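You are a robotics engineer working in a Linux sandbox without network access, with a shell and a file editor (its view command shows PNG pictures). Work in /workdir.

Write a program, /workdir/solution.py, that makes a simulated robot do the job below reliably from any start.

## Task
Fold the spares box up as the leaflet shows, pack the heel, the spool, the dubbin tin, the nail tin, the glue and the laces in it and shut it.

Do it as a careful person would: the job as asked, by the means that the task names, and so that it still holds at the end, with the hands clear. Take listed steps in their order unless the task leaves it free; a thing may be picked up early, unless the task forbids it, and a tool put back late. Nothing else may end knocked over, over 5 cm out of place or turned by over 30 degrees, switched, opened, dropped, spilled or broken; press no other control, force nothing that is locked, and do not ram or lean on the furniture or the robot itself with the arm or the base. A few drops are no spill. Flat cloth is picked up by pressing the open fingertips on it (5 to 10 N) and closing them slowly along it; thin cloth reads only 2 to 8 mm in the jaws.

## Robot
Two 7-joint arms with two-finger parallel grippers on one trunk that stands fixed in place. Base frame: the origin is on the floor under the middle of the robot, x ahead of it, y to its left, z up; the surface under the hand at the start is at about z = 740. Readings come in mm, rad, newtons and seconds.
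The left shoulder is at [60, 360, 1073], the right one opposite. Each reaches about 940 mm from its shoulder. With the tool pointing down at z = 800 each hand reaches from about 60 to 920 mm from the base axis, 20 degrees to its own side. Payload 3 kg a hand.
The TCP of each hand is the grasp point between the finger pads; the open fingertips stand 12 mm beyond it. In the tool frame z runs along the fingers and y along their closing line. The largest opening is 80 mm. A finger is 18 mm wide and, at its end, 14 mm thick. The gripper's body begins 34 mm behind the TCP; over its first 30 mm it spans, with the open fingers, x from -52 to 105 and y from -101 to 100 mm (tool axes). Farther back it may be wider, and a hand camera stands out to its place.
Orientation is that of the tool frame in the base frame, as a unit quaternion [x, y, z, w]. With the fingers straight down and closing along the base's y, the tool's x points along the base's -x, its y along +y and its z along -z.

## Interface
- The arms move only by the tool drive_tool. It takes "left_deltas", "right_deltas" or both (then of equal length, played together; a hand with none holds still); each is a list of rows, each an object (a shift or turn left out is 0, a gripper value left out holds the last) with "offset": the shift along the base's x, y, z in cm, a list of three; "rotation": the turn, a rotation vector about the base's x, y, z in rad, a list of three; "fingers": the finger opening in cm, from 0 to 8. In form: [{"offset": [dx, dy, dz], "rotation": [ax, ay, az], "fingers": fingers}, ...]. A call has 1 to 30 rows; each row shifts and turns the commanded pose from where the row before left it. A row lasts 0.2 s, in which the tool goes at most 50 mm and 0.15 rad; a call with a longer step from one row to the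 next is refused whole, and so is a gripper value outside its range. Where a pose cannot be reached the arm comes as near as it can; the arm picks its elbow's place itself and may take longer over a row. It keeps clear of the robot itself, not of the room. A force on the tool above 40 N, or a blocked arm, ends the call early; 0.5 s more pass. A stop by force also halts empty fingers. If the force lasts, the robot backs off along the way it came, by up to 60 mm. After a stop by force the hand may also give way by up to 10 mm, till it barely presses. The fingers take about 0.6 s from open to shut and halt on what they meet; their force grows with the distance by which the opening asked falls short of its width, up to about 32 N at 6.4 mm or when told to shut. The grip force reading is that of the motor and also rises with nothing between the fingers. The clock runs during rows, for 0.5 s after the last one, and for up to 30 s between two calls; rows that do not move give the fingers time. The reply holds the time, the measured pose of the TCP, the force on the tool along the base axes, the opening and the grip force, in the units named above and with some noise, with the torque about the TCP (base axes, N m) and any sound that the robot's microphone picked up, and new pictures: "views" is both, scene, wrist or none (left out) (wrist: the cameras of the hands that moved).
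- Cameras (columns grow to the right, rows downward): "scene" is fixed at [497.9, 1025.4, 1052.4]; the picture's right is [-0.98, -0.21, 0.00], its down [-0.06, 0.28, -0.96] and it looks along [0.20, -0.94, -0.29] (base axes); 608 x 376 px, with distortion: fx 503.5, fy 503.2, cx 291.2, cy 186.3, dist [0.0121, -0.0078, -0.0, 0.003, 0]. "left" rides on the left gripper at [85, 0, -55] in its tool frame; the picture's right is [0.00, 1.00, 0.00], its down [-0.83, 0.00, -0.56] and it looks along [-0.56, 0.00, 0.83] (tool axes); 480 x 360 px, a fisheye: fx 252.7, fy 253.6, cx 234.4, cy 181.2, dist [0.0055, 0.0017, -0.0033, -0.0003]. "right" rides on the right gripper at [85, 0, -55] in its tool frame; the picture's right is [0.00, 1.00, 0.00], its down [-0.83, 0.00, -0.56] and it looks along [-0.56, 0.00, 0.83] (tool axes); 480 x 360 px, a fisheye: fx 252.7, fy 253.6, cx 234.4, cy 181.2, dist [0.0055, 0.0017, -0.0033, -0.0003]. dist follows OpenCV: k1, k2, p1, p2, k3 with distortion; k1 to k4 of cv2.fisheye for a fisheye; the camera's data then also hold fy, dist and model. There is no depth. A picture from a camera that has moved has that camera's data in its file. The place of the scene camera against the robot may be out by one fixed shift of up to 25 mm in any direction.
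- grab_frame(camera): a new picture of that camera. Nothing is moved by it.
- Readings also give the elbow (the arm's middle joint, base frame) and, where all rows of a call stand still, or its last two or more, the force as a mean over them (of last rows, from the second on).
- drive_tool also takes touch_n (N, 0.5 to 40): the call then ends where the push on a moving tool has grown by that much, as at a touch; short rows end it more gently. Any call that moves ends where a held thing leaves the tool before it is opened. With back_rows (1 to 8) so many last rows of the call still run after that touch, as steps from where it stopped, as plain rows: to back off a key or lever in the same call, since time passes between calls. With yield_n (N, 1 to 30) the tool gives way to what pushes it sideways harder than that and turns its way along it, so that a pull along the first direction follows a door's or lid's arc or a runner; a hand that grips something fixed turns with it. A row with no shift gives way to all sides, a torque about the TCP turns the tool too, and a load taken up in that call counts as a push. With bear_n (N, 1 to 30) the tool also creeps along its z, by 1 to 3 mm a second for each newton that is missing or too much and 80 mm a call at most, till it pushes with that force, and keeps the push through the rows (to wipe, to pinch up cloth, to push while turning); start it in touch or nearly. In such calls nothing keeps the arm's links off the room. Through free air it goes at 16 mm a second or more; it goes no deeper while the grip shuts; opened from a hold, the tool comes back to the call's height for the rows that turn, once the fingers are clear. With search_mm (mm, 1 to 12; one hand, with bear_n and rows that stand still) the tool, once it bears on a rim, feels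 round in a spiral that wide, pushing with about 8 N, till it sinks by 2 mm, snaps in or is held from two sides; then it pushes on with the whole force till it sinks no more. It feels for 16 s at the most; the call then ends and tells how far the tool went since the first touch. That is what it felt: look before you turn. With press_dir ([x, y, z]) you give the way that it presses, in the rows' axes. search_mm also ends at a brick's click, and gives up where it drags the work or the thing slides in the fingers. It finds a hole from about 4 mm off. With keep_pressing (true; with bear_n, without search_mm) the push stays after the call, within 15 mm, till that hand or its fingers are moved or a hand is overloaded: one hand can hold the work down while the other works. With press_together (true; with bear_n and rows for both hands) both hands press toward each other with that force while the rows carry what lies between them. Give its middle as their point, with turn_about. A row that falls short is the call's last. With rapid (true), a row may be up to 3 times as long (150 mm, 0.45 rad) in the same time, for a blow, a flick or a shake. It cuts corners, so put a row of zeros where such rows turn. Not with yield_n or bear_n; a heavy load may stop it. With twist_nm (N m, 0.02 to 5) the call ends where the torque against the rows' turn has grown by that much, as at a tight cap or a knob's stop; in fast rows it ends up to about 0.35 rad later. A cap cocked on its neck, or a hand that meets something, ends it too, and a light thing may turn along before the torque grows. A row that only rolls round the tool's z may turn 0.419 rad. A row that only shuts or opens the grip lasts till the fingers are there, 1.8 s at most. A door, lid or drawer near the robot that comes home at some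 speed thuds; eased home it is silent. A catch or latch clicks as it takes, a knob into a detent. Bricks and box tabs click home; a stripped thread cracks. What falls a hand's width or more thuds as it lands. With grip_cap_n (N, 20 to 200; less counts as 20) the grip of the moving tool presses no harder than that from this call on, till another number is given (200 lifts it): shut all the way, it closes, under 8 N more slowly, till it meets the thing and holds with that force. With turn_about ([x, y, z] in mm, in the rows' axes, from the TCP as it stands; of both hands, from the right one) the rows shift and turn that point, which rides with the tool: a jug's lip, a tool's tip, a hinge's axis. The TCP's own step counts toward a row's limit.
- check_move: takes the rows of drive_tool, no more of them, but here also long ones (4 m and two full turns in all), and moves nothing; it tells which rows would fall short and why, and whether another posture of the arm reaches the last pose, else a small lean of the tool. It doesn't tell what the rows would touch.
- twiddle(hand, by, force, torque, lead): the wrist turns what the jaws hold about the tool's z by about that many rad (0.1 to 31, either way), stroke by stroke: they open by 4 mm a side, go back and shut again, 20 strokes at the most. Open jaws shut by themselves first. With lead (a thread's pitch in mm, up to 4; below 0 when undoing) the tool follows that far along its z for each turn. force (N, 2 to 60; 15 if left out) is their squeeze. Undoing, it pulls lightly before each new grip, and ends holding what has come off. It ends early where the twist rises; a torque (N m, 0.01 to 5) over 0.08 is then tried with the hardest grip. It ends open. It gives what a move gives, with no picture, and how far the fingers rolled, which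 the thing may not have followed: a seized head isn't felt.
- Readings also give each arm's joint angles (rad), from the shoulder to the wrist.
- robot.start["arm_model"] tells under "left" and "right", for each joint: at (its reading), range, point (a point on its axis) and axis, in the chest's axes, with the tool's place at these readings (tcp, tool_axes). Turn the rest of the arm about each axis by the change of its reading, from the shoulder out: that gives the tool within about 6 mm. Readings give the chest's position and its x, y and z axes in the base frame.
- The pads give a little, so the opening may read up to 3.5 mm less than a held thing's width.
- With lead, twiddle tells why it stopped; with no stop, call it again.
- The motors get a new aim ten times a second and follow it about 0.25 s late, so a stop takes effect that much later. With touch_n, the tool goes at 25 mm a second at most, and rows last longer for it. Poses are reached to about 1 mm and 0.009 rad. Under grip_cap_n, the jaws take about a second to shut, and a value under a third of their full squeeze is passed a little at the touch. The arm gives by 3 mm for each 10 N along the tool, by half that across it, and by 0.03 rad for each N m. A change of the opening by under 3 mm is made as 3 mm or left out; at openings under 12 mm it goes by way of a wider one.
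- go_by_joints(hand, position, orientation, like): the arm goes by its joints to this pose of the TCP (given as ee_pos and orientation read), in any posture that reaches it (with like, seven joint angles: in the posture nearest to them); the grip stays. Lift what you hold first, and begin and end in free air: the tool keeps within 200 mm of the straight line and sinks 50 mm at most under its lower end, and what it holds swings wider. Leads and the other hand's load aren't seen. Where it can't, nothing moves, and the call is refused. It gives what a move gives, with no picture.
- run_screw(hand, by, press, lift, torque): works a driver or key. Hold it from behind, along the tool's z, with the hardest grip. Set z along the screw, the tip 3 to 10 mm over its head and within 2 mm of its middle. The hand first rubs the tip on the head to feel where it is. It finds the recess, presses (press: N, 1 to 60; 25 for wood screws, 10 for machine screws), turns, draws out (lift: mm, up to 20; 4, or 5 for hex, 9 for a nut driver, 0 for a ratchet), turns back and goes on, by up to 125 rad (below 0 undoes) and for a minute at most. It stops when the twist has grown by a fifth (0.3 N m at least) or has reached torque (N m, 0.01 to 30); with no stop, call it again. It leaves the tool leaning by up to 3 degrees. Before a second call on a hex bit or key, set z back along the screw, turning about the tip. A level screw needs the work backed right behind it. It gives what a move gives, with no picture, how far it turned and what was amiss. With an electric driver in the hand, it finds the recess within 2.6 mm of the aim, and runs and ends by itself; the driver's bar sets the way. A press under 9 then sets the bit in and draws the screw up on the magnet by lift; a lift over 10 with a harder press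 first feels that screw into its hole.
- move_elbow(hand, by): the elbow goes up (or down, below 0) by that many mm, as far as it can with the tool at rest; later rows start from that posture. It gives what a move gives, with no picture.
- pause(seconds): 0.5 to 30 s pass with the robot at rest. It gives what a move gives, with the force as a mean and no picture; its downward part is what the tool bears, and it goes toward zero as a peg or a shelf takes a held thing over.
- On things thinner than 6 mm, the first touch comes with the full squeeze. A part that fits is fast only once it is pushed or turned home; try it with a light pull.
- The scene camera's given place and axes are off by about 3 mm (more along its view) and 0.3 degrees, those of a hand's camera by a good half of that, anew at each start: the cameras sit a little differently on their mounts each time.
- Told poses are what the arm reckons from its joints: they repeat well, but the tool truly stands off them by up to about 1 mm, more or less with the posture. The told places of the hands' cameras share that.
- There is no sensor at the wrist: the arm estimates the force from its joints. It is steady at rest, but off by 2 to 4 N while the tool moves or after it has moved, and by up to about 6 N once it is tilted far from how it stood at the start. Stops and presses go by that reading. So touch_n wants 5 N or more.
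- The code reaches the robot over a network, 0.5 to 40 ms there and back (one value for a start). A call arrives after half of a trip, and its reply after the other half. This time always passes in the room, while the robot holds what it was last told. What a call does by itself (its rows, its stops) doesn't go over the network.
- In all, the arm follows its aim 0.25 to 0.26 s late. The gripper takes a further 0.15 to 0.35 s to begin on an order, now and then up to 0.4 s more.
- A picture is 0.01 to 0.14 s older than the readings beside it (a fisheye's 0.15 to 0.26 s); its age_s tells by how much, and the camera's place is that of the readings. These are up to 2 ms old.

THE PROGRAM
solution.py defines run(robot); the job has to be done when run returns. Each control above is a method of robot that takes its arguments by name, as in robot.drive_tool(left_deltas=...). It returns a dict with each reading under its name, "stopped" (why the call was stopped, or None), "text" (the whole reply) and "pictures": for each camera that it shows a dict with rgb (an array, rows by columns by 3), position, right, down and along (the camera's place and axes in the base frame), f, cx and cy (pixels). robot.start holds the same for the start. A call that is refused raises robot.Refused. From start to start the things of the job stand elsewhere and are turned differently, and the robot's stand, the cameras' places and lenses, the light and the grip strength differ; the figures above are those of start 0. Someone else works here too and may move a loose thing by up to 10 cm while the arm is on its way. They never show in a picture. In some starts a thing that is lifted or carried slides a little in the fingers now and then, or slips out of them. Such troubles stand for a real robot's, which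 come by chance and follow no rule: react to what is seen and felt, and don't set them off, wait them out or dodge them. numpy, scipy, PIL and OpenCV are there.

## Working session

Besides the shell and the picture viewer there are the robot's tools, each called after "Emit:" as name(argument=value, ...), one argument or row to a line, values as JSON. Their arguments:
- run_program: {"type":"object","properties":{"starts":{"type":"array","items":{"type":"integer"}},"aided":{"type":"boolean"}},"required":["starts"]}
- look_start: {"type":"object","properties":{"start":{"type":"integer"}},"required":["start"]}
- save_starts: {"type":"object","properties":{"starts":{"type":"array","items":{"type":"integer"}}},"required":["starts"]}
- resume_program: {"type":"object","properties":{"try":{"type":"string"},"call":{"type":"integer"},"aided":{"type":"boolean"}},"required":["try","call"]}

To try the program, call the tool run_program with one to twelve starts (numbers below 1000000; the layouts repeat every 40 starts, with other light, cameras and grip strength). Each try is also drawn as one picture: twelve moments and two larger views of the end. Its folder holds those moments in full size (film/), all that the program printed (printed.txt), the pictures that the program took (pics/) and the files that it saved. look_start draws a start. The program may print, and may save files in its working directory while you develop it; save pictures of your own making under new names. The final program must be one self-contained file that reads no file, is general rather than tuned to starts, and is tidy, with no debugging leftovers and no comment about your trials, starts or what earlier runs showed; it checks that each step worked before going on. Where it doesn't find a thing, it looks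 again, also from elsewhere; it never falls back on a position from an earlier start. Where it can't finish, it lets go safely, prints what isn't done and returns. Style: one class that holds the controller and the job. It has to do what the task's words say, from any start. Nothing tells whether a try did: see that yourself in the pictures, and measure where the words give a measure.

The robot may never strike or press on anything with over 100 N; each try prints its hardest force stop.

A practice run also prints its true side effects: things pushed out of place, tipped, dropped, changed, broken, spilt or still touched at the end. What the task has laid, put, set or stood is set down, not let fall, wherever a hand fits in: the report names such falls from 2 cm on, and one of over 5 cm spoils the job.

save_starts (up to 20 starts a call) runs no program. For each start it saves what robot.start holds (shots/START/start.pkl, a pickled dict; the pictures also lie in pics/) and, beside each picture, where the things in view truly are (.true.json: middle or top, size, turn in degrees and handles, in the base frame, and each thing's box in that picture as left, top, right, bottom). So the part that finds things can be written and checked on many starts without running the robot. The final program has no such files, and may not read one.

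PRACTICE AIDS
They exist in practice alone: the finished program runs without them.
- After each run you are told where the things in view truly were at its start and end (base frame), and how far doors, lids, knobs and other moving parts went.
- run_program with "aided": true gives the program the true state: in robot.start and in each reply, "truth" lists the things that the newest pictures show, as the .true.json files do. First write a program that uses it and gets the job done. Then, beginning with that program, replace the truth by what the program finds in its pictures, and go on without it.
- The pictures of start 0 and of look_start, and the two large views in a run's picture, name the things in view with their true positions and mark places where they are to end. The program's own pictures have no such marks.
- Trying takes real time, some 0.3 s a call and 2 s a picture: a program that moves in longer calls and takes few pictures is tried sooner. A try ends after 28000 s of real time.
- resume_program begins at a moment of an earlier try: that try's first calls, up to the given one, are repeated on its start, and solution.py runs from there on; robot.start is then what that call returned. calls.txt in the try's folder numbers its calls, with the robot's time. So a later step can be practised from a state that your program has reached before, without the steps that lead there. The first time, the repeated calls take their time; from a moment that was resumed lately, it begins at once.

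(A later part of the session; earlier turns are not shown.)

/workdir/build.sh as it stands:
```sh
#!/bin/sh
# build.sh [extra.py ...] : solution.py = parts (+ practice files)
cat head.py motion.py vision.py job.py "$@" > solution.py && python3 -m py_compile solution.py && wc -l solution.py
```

```bash
cd /workdir && sed -n 266,294p job.py; echo ------; cat dbg.py; echo ------; cat x3.py; echo ------; cat off.py; echo -----; cat t15.py; echo ----; cat sm2.sh; cat ed.py; cat probe.py
```

```text
                              np.interp(angle, (12, 30, 70), (4, 9, 18))) for angle in angles]

            self.travel({hand: shifted(ways([12])[0], out * 8)}, height=110, jaws=0)
            self.move(hand, *ways((12, 20, 30, 40, 50, 60, 70, 78)), pace=6)
            self.move(hand, *ways(np.linspace(89, 165, 8)), pace=10, rest=20 if sv > 0 else 2)
            self.move(hand, *ways(np.linspace(148, 80, 5)), pace=14)
            self.shift(hand, out * 20 + 60 * Z)
        self.travel({hand: at(vec(0, 240 * sv, 150), posture(-45 * sv))})

    def raise_side(self, su):
        """Starts a side by pushing on its ear's edge, then wedges it upright."""
        hand, out = LEFT if su > 0 else RIGHT, U * su
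        self.hold_down(*((RIGHT, (-20, 0)) if su > 0 else (LEFT, (25, 35))))

        def on_ear(angle, gap=0):
            edge = arc(vec(su * 111.5, su * 81, 1.5), out, angle, 50.5 + gap, -np.interp(angle, (0, 60), (25, 35)))
            return at(edge + out * FINGER, posture(0, 12, V * su))

        def under(angle):
            return wedge(vec(su * 111.5, su * 45, 1.5), out, 52.7, 0, angle, np.interp(angle, (40, 90), (18, 10)), np.interp(angle, (18, 60), (8, 12)))

        self.travel({hand: on_ear(0, 10)}, height=120, jaws=0)
        self.move(hand, *map(on_ear, np.linspace(0, 60, 11)), pace=6, rest=2)
        self.move(hand, on_ear(40, 10), on_ear(20, 25), pace=12)
        self.move(hand, shifted(under(18), out * 12 + 25 * Z), shifted(under(18), out * 8))
        self.move(hand, *map(under, (18, 25, 30, 40, 50, 60, 70, 78, 85, 92, 96)), pace=6, rest=10)
        self.shift(hand, out * 50, pace=12)
        self.travel({hand: at(vec(su * 100, su * 240, 150), posture(-45 * su))})

------


# ---- practice only ----
import sys, time, pickle, traceback
np.set_printoptions(precision=1, suppress=True, linewidth=200)
LOG = open('log.txt', 'w')
def print(*a): LOG.write(' '.join(str(x) for x in a) + '\n'); LOG.flush()
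NAMES = {n: 'spares box ' + {'flap': 'lid flap'}.get(n, n.replace('near', 'left').replace('far', 'right').replace('wing', 'lid wing')) for n in CREASES}
def short(n): return ''.join(w[0] for w in n.split()).upper() + ('l' if n == 'flap' else '')
def fk(m, q):
    P = np.array(m['point'], float); A = np.array(m['axis'], float); t = np.array(m['tcp'], float); R = np.array(m['tool_axes'], float).T
    for i in range(7):
        r = Rotation.from_rotvec(A[i]/np.linalg.norm(A[i])*(q[i]-m['at'][i])).as_matrix(); o = P[i].copy()
        P[i+1:] = (P[i+1:]-o) @ r.T + o; A[i+1:] = A[i+1:] @ r.T; t = r @ (t-o) + o; R = r @ R
    return P + (0, 0, 1073), A, t + (0, 0, 1073), R
def seg(a, b, c, d):
    s = np.linspace(0, 1, 15)[:, None]; X = a+(b-a)*s; Y = c+(d-c)*s
    return np.linalg.norm(X[:, None]-Y[None], axis=2).min()
def pts(m, q):
    P,A,t,R=fk(m,q); z=R[:,2]; x=R[:,0]; y=R[:,1]
    return dict(fore=(P[3],P[4]), j7=(t-z*250,t-z*110), w6=(P[4]-A[5]*60,P[4]+A[5]*60), l6=(P[4],t-z*207), bulge=(t-z*135+y*55,)*2, hand=(t-z*70-y*75,t-z*70+y*75), cam=(t-z*62+x*92,)*2)
RAD=dict(fore=60,j7=48,w6=55,l6=55,bulge=35,hand=35,cam=22)
def clear(M, r):
    key = [k for k in r if k.startswith('left_joint')][0][4:]
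    a,b=pts(M['left'],r['left'+key]),pts(M['right'],r['right'+key])
    return sorted((round(seg(*a[i],*b[j])-RAD[i]-RAD[j]),i,j) for i in a for j in b)[:2], np.round(r['left'+key],2).tolist(), np.round(r['right'+key],2).tolist()
class Spy:
    def __init__(s, robot): s.r = robot; s.start = robot.start; s.Refused = robot.Refused; s.T = {}; s.n = 0; s.note(robot.start); s.last = robot.start; s.M = robot.start.get('arm_model') or __import__('json').load(open('/workdir/runs/043_start20/model.json'))
    def note(s, r):
        for t in r.get('truth', []): s.T[t['name']] = dict(t, n=s.n)
        return r
    def grab_frame(s, **k): s.n += 1; return s.note(s.r.grab_frame(**k))
    def go_by_joints(s, **k):
        s.n += 1; r = s.r.go_by_joints(**k); TR.write('%d %.0f untwist:0 %s %s\n' % (s.n, r['time_s'], k['hand'], r['stopped'] or '')); JT.write('%d %s\n' % (s.n, clear(s.M, r))); return r
    def drive_tool(s, **k):
        s.n += 1; r = s.last = s.r.drive_tool(**k)
        f = sys._getframe(1)
        while f.f_code.co_name in ('drive', 'move', 'shift', 'stay', 'travel', 'press', 'release', 'carry', 'slide'): f = f.f_back
        stop = r['stopped'] or ''
        TR.write('%d %.0f %s:%d %s %s %s\n' % (s.n, r['time_s'], f.f_code.co_name, f.f_lineno, ' | '.join('%s %s F%s w%.1f' % (h[0], s.job.to_box((np.array(r[h + '_ee_pos']), np.eye(3)))[0], (s.job.axes.T @ r[h + '_ft_force']).round(), r[h + '_width']) for h in SIDE if h + '_deltas' in k), stop[:60], r.get('heard') or '')); TR.flush()
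        c = clear(s.M, r); JT.write('%d %s\n' % (s.n, c)); JT.flush()
        if stop and 'as was asked' not in stop: print('  STOP call', s.n, f.f_code.co_name, stop[:120])
        if r.get('heard'): print('  heard', r['heard'], f.f_code.co_name)
        return r
TR = open('trace.txt', 'w'); JT = open('joints.txt', 'w')
class Debug(BoxPacker):
    def develop(s, hand, reply):
        p = BoxPacker.develop(s, hand, reply); p['n'] = s.robot.n
        with open('pics.pkl', 'ab') as f: pickle.dump((s.robot.n, hand, s.reading[hand + '_width'], reply['pictures'][hand], dict(s.robot.T), sys._getframe(3).f_code.co_name), f)
        return p
    def save(s):
        pickle.dump({k: v for k, v in s.__dict__.items() if k not in ('robot', 'reading', 'clutter') and not callable(v)}, open('state_%03d.pkl' % s.robot.n, 'wb'))
    def adopt(s, shape, misses):
        ok = BoxPacker.adopt(s, shape, misses); T = s.robot.T; b = T.get('spares box')
        txt = ' '.join('%s=%.0f' % (short(n), shape[n]) + ('(%.0f)' % T[NAMES[n]]['now'] if T.get(NAMES[n], {'n': -9})['n'] >= s.robot.n - 1 else '') for n in CREASES if abs(shape[n]) > 4 or abs(T.get(NAMES[n], {}).get('now', 0)) > 4)
        print('%d %.0fs' % (s.robot.n, s.reading['time_s']), 'box' if ok else 'REJECT', '%.0f %.0f %.1f' % (shape['x'], shape['y'], shape['yaw']), 'err %.1f %.1f %.1f' % (shape['x'] - b['centre'][0], shape['y'] - b['centre'][1], shape['yaw'] - b['yaw']) if b else '', 'n%d m%.2f' % (len(misses), np.median(abs(misses))), txt)
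        s.save(); return ok
    def map_table(s, *a):
        BoxPacker.map_table(s, *a); l = s.robot.T.get('leaflet')
        print('edge', s.table_edge, 'leaflet', s.leaflet[:, 0].min(), l and (l['centre'][0] - 96, l['yaw']), 'mount', s.mount[LEFT], s.mount[RIGHT])
    def missed(s, hand):
        m = BoxPacker.missed(s, hand)
        if m > 4 and not s.reading['stopped'] and sys._getframe(1).f_locals.get('options', {}).get('bear_n') is None:
            d = [{'offset': list((s.aim[hand][0] - s.measured(hand)[0]) / 10), 'rotation': list(Rotation.from_matrix(s.aim[hand][1] @ s.measured(hand)[1].T).as_rotvec())}]
            s.robot.n += 1; why = s.robot.r.check_move(**{hand + '_deltas': d})['text'][:140].replace('\n', ' ')
            print('  MISS call', s.robot.n - 1, hand, '%.0f' % m, why)
        return m
    def find(s, name, picture):
        r = BoxPacker.find(s, name, picture); s.shares = getattr(s, 'shares', []) + ['%.2f' % r[0]]; return r
    def spot(s, name, pictures):
        s.shares = []; ok = BoxPacker.spot(s, name, pictures); t = s.robot.T.get(name)
        print('  %d spot' % s.robot.n, name, *s.shares, s.places[name][0][:2] if ok else 'NONE', ('err %s %.0f' % (s.places[name][0][:2] - t['centre'][:2], (s.places[name][1] - t['yaw'] + 90) % 180 - 90) if ok else t['centre']) if t else '')
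        return ok
    def step(s, what, *a):
        print('STEP', what, s.robot.n); return BoxPacker.step(s, what, *a)
    def withdraw(s):
        print('  withdraw', s.robot.n, repr(sys.exc_info()[1])[:110]); BoxPacker.withdraw(s)
def run(robot):
    spy = Spy(robot); job = spy.job = Debug(spy)
    try: job.run()
    except Exception: print(traceback.format_exc())
    print('END %.0fs cpu %.0fs' % (job.reading['time_s'], time.process_time()))
------

class Dropper(Debug):
    def carry(s, *poses):
        name = s.holding[0]
        if sys._getframe(1).f_code.co_name == 'pack' and name not in s.dropped and len(poses) == 6:
            s.dropped.add(name)
            v = s.rng.uniform(-112, -58); (u, _, high), axes = poses[3]
            s.move(RIGHT, *poses[:4], (vec(u, v - 4, high), axes), pace=30)
            s.holding = None
            s.move(RIGHT, (vec(u, v + 16, high), axes, s.opening(RIGHT) + 12), pace=12, rest=3)
            s.shift(RIGHT, 60 * Z, rest=3); s.robot.grab_frame(camera='right'); s.robot.grab_frame(camera='scene'); t = s.robot.T[name]
            print('DROP', s.robot.n, name, 'at %.0f %.0f ->' % (u, v), s.to_box((np.array(t['centre']), np.eye(3)))[0], t['yaw'], t.get('size'), '' if t['n'] >= s.robot.n - 1 else 'UNSEEN')
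            s.save()
            raise RuntimeError('dropped')
        return Debug.carry(s, *poses)
    def persist(s, action, tries=6):
        try: return Debug.persist(s, action, 4)
        except RuntimeError as e: print('GAVE UP', s.robot.n, e); s.withdraw()
def run(robot):
    spy = Spy(robot); job = spy.job = Dropper(spy); job.dropped = set(); job.rng = np.random.default_rng(int(robot.start['pictures']['left']['rgb'].sum()))
    try: job.run()
    except Exception: print(traceback.format_exc())
    print('END %.0fs cpu %.0fs' % (job.reading['time_s'], time.process_time()))
------
import pickle,glob,sys
exec(open('head.py').read()+open('motion.py').read()+open('vision.py').read()+open('job.py').read())
np.set_printoptions(precision=1,suppress=True,linewidth=200)
class R: pass
def records(d):
    out=[]
    with open(d+'/pics.pkl','rb') as f:
        while True:
            try: out.append(pickle.load(f))
            except EOFError: return out
def job_of(d,n=None):
    fs=sorted(glob.glob(d+'/state_*.pkl')); f=[x for x in fs if n is None or int(x[-7:-4])<=n] or fs[:1]
    b=BoxPacker.__new__(BoxPacker); b.__dict__.update(pickle.load(open(f[-1],'rb'))); return b
def dev(b,rec):
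    n,hand,w,pic,T=rec[:5]; b.reading={hand+'_width':w}
    p=b.develop(hand,{'pictures':{hand:pic}}); p['T']=T; p['n']=n; return p
def crop(b,p,c,r=50,k=3,z=0,key='rgb'):
    g=np.dstack([*np.meshgrid(np.arange(c[0]+r,c[0]-r,-1/k),np.arange(c[1]+r,c[1]-r,-1/k),indexing='ij'),np.full((2*r*k,2*r*k),TABLE+z)])
    return sample(p[key],b.pixels(p,g))
def topix(c,r,k,pts): return np.stack([(c[1]+r-pts[:,1])*k,(c[0]+r-pts[:,0])*k],1)
-----
# parking plan on all 40 layouts from the truth, with random shifts: t15.py [draw layouts...]
exec(open('off.py').read())
import json,time
def layout(s):
    T={}
    for f in glob.glob(f'shots/{s}/pics/*.true.json')+glob.glob(f'shots/{s}/*.true.json'):
        j=json.load(open(f)); j=j if isinstance(j,list) else j.get('things',j)
        for t in j: T[t['name']]=t
    return T
def setup(s,rng=None):
    T=layout(s); b=BoxPacker.__new__(BoxPacker); bx=T['spares box']; e=T['suede eraser']['centre'] if 'suede eraser' in T else None
    b.adopt(dict(dict.fromkeys(CREASES,0.),x=bx['centre'][0],y=bx['centre'][1],yaw=bx['yaw']),np.zeros(100))
    edge,end,b.leaflet=pickle.load(open('tables.pkl','rb'))[s]; xy=np.array([T[n]['centre'][:2] for n in SPARES])
    b.table_edge=max(x for x in range(248,500,50) if x<min(xy[:,0].min()-22,b.leaflet[:,0].min()-375))
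    if e: b.table_edge=e[0]-164
    end=end+6 if end>-590 else max(y for y in range(-440,-230,50) if y<xy[:,1].min()-25)
    b.clutter=(MAP[...,0]<b.table_edge+12)|(MAP[...,1]<end+12)
    b.places={n:(vec(*T[n]['centre'][:2],TABLE),T[n]['yaw']) for n in SPARES if n in T}
    return b
def shove(b,rng,n):
    for _ in range(50):
        a=rng.uniform(0,360); p=b.places[n][0]+rng.uniform(50,100)*vec(cos(a),sin(a),0); fp=footprint(n,p,b.places[n][1])
        if np.hypot(*p[:2])<900 and min(sample(g,cell_of(fp)[None]).min() for g in (b.obstacles(n)[0][0],b.obstacles(n)[1][0],distance_from(b.clutter),gaps_to([b.outline((113,300),(113,-88))])))>12:
            b.places[n]=p,b.places[n][1]; return
def play(s,rng=None):
    b=setup(s); out=[]
    if b is None: return None,['no eraser']
    x,y=b.work_place(); backed=max(x,b.table_edge+152); ko=b.work_area((backed,y-1.5*max(backed-606,0)),(x,y)); b.ko=ko
    victim=rng.choice(list(b.places)) if rng else None
    def grasp(n):
        nonlocal victim
        if n==victim: shove(b,rng,n); victim=None
        g=b.grasps(n)
        if not g: raise RuntimeError(n+' out of reach %s'%b.places[n][0])
        _,h,suits,pose,w=g[0]; r=hand_room(b.obstacles(n),pose[0][None],pose[1],w)[0]
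        if r<1: out.append('%s room %.0f'%(n,r))
        b.reading={'right_width':w}; return h,suits,pose
    def park(n,h,pose,k):
        spot,spin=b.parking_place(n,h,pose[1],k); b.places[n]=spot,b.places[n][1]+spin
    try:
        for n in sorted([n for n in b.places if sample(ko,cell_of(footprint(n,*b.places[n]))[None]).min()<7],key=lambda e:b.places[e][0][1]):
            h,suits,pose=grasp(n); park(n,h,pose,ko)
        b.parked=dict(b.places)
        far=min(max(x,b.table_edge+112),b.leaflet[:,0].min()-265)
        b.adopt(dict(b.shape,**TRAY,x=max(far,b.table_edge+135),y=0,yaw=0),np.zeros(100))
        for n in list(b.places):
            h,suits,pose=grasp(n)
            if not suits:
                park(n,h,pose,gaps_to([b.outline((400,350),(400,-110))])); h,suits,pose=grasp(n)
                if not suits: out.append(n+' unsuited twice')
            del b.places[n]
    except RuntimeError as e: out.append('FAIL '+str(e))
    return b,out
if __name__=='__main__':
  if len(sys.argv)>1:
    tiles=[]
    for s in map(int,sys.argv[1:]):
        b,out=play(s); print(s,out); img=np.full((*MAP.shape[:2],3),200,np.uint8); img[b.clutter]=(200,120,120); img[b.ko<0]=(230,200,140)
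        img[np.abs(np.linalg.norm(MAP-UNDER_SHOULDER,axis=2)-REACH)<1.5]=(0,0,255); b.places=getattr(b,'parked',b.places)
        for n,w in b.places.items():
            cv2.polylines(img,[cell_of(footprint(n,*w)).astype(np.int32)],True,(0,0,0),1); _,h,_,(p,a),wd=b.grasps(n)[0]
            cv2.polylines(img,[cell_of(p+f@a.T).astype(np.int32) for f in fingertips(wd)],True,(0,120,0),1)
        tiles.append(img[40:360,100:380][::-1,::-1])
    cv2.imwrite('/tmp/a.png',np.hstack(tiles)[...,::-1])
  else:
    for s in range(40):
        t=time.time(); res=[play(s,np.random.default_rng(k+s*10) if k else None)[1] for k in range(4)]
        if any(res): print(s,res,'%.0fs'%(time.time()-t))
----
#!/bin/sh
./sm.sh $1 | grep -v "\(squeeze\|roll\)_front stopped in row .* (right hand): the held\|STEP lock\|^edge\|STEP slide the blank" | awk '/^== /{printf "\n%s ", $2; next} /^The box is/{printf "OK "; next} /^END/{printf "%s", $2; next} {printf "\n   %s", substr($0,1,150)}' | grep -v "^   [0-9]* [0-9]*s box [0-9]* 1[01][0-9] -\?0\.. \(err [-0-9. ]* \)\?n2[0-9]* m0\... *\(NFE=1. NBE=1.\)\? *$"; echo
def sub(f,*pairs):
    s=open(f).read()
    for a,b in pairs:
        assert s.count(a)==1,(f,a,s.count(a)); s=s.replace(a,b)
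    open(f,'w').write(s)

def show(job, tag=''):
    r = job.robot
    for cam in ('left', 'right', 'scene'):
        r.grab_frame(camera=cam)
    b = r.T.get('spares box')
    print(tag, 'box', b and (b['centre'], b['yaw']), ' '.join('%s=%.0f%s' % (short(n), r.T[NAMES[n]]['now'], '' if r.T[NAMES[n]]['n'] >= r.n - 2 else '?') for n in CREASES if NAMES[n] in r.T))
    print('   ', ' | '.join('%s %s F%s w%.1f' % (h[0], job.to_box((np.array(job.reading[h + '_ee_pos']), np.eye(3)))[0], job.force(h).round(), job.opening(h)) for h in SIDE))
def resume(robot, state):
    spy = Spy(robot); job = spy.job = Debug(spy)
    aim = job.aim
    job.__dict__.update(pickle.load(open(state, 'rb'))); job.aim = aim
    return job
```

```bash
cd /workdir; ls runs | tail -40; grep "^DROP\|^GAVE" runs/075_*/log.txt | cut -c1-220
```

```text
065_start33
066_start33
067_start33
068_start43
068_start44
068_start45
068_start46
068_start47
068_start49
068_start52
068_start53
068_start55
068_start56
068_start57
068_start58
069_start145
069_start48
069_start60
069_start61
069_start62
069_start64
069_start69
069_start70
069_start71
069_start72
069_start74
069_start76
070_start71
071_start71
072_start71
073_start71
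074_start71
075_start103
075_start109
075_start83
075_start86
075_start89
075_start92
075_start95
075_start98
runs/075_start103/log.txt:DROP 361 heel at 0 -74 -> [  0.4 -21.   11. ] -91.0 [53.0, 50.0, 16.0] 
runs/075_start103/log.txt:DROP 396 spool at 0 -108 -> [  -6.5 -121.7   11. ] 160.0 [36.0, 36.0, 22.0] 
runs/075_start103/log.txt:DROP 425 dubbin tin at -51 -73 -> [-52.8 -60.1  26. ] -8.0 [47.0, 47.0, 17.0] 
runs/075_start103/log.txt:GAVE UP 472 the dubbin tin can't be found
runs/075_start103/log.txt:DROP 494 nail tin at 51 -64 -> [ 49.4 -55.7  26. ] -174.0 [47.0, 47.0, 17.0] 
runs/075_start103/log.txt:GAVE UP 541 the nail tin can't be found
runs/075_start103/log.txt:DROP 552 glue at -61 -90 -> [ -63.7 -102.7   30. ] 90.0 [60.0, 30.0, 18.0] 
runs/075_start103/log.txt:GAVE UP 606 the glue can't be found
runs/075_start103/log.txt:DROP 617 laces at 61 -73 -> [ 76.5 -32.4  33. ] 33.0 [60.0, 30.0, 18.0] 
runs/075_start103/log.txt:GAVE UP 664 the laces can't be found
runs/075_start109/log.txt:DROP 314 heel at 0 -94 -> [  -6.  -143.3    8. ] -94.0 [53.0, 50.0, 16.0] 
runs/075_start109/log.txt:DROP 354 spool at 0 -103 -> [   4.6 -202.8   11. ] -11.0 [36.0, 36.0, 22.0] 
runs/075_start109/log.txt:DROP 383 dubbin tin at -51 -76 -> [-50.3 -67.9  26. ] -178.0 [47.0, 47.0, 17.0] 
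runs/075_start109/log.txt:GAVE UP 431 the dubbin tin can't be found
runs/075_start109/log.txt:DROP 442 nail tin at 51 -83 -> [ 50.5 -37.9  11. ] 152.0 [47.0, 47.0, 17.0] 
runs/075_start109/log.txt:DROP 477 glue at -61 -70 -> [-75.3 -53.1  34. ] -48.0 [60.0, 30.0, 18.0] 
runs/075_start109/log.txt:GAVE UP 533 the glue can't be found
runs/075_start109/log.txt:DROP 555 laces at 61 -102 -> [  61.5 -140.5    9. ] 89.0 [60.0, 30.0, 18.0] 
runs/075_start83/log.txt:DROP 344 heel at 0 -95 -> [  -3.1 -147.9    8. ] -89.0 [53.0, 50.0, 16.0] 
runs/075_start83/log.txt:DROP 373 spool at 0 -76 -> [ -0.4 -63.4  21. ] -180.0 [36.0, 36.0, 22.0] 
runs/075_start83/log.txt:GAVE UP 429 the spool can't be found
runs/075_start83/log.txt:DROP 440 dubbin tin at -51 -99 -> [ -52.3 -160.3    8. ] -179.0 [47.0, 47.0, 17.0] 
runs/075_start83/log.txt:DROP 469 nail tin at 51 -107 -> [  50.6 -147.9    8. ] -29.0 [47.0, 47.0, 17.0] 
runs/075_start83/log.txt:DROP 511 glue at -61 -88 -> [ -62.5 -163.4    9. ] 90.0 [60.0, 30.0, 18.0] 
runs/075_start83/log.txt:DROP 540 laces at 61 -105 -> [  60.4 -107.9   30. ] 90.0 [60.0, 30.0, 18.0] 
runs/075_start83/log.txt:GAVE UP 603 the laces can't be found
runs/075_start86/log.txt:DROP 378 heel at 0 -97 -> [   9.9 -156.1    8. ] -120.0 [53.0, 50.0, 16.0] 
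runs/075_start86/log.txt:DROP 420 spool at 0 -87 -> [  0.3 -43.8  14. ] -153.0 [36.0, 36.0, 22.0] 
runs/075_start86/log.txt:DROP 483 nail tin at 51 -82 -> [ 51.4 -37.4  11. ] 79.0 [47.0, 47.0, 17.0] 
runs/075_start86/log.txt:GAVE UP 519 a finger landed on something beside the nail tin
runs/075_start86/log.txt:DROP 533 glue at -61 -84 -> [-61.3 -66.5  33. ] -90.0 [60.0, 30.0, 18.0] 
runs/075_start86/log.txt:GAVE UP 582 the glue can't be found
runs/075_start86/log.txt:DROP 593 laces at 61 -92 -> [  50.7 -146.8    9. ] 68.0 [60.0, 30.0, 18.0] 
runs/075_start86/log.txt:GAVE UP 638 the laces landed on something
runs/075_start89/log.txt:DROP 303 heel at 0 -96 -> [   7.6 -157.3    8. ] -1.0 [53.0, 50.0, 16.0] 
runs/075_start89/log.txt:DROP 332 spool at 0 -94 -> [  -0.4 -240.9   11. ] -21.0 [36.0, 36.0, 22.0] 
runs/075_start89/log.txt:DROP 387 nail tin at 51 -67 -> [ 50.1 -15.   11. ] -96.0 [47.0, 47.0, 17.0] 
runs/075_start89/log.txt:DROP 446 laces at 61 -60 -> [ 62.  -53.9  33. ] 90.0 [60.0, 30.0, 18.0] 
runs/075_start89/log.txt:GAVE UP 494 the laces can't be found
runs/075_start92/log.txt:DROP 352 heel at 0 -98 -> [  -2.1 -141.     8. ] 44.0 [53.0, 50.0, 16.0] 
runs/075_start92/log.txt:GAVE UP 415 the heel can't be found
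runs/075_start92/log.txt:DROP 426 spool at 0 -75 -> [  0.4 -60.7  21. ] 1.0 [36.0, 36.0, 22.0] 
runs/075_start92/log.txt:GAVE UP 482 the spool can't be found
runs/075_start92/log.txt:DROP 493 dubbin tin at -51 -98 -> [ -84.3 -191.1    8. ] 149.0 [47.0, 47.0, 17.0] 
runs/075_start92/log.txt:DROP 522 nail tin at 51 -82 -> [ 50.8 -59.3  26. ] -1.0 [47.0, 47.0, 17.0] 
runs/075_start92/log.txt:GAVE UP 569 the nail tin can't be found
runs/075_start92/log.txt:DROP 581 glue at -61 -85 -> [-58.3 -16.8  12. ] -91.0 [60.0, 30.0, 18.0] 
runs/075_start92/log.txt:DROP 623 laces at 61 -82 -> [  25.8 -117.2   28. ] 15.0 [60.0, 30.0, 18.0] 
runs/075_start92/log.txt:GAVE UP 693 the laces can't be found
runs/075_start95/log.txt:DROP 328 heel at 0 -84 -> [  -7.9 -138.3    8. ] 70.0 [53.0, 50.0, 16.0] 
runs/075_start95/log.txt:DROP 357 spool at 0 -91 -> [ -0.2 -43.5  14. ] 78.0 [36.0, 36.0, 22.0] 
runs/075_start95/log.txt:DROP 394 dubbin tin at -51 -72 -> [-50.1 -29.6  11. ] 11.0 [47.0, 47.0, 17.0] 
runs/075_start95/log.txt:DROP 449 nail tin at 51 -65 -> [ 49.8 -51.8  11. ] -107.0 [47.0, 47.0, 17.0] 
runs/075_start95/log.txt:GAVE UP 509 the nail tin can't be found
runs/075_start95/log.txt:DROP 520 glue at -61 -95 -> [ -60.2 -142.4    9. ] -88.0 [60.0, 30.0, 18.0] 
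runs/075_start95/log.txt:DROP 549 laces at 61 -108 -> [  31.6 -290.1    9. ] 89.0 [60.0, 30.0, 18.0] UNSEEN
runs/075_start95/log.txt:GAVE UP 594 the laces landed on something
runs/075_start98/log.txt:DROP 344 heel at 0 -98 -> [ -12.5 -154.1    8. ] -108.0 [53.0, 50.0, 16.0] 
runs/075_start98/log.txt:DROP 373 spool at 0 -78 -> [ -0.3 -64.9  21. ] 0.0 [36.0, 36.0, 22.0] 
runs/075_start98/log.txt:GAVE UP 386 the right hand fell short of its pose
runs/075_start98/log.txt:DROP 397 dubbin tin at -51 -61 -> [-50.3 -48.3  11. ] -97.0 [47.0, 47.0, 17.0] 
runs/075_start98/log.txt:GAVE UP 451 the dubbin tin can't be found
runs/075_start98/log.txt:DROP 490 glue at -61 -62 -> [-61.9 -49.6  45. ] 90.0 [60.0, 30.0, 18.0] 
runs/075_start98/log.txt:GAVE UP 554 the glue can't be found
runs/075_start98/log.txt:DROP 565 laces at 61 -78 -> [ 61.2 -28.1  12. ] -90.0 [60.0, 30.0, 18.0] 
runs/075_start98/log.txt:GAVE UP 602 a finger landed on something beside the laces
```

```bash
cd /workdir && mkdir -p old75 && cp head.py motion.py vision.py job.py old75/ && ./build.sh && cp solution.py old75/solution.py
```

```text
1322 solution.py
```

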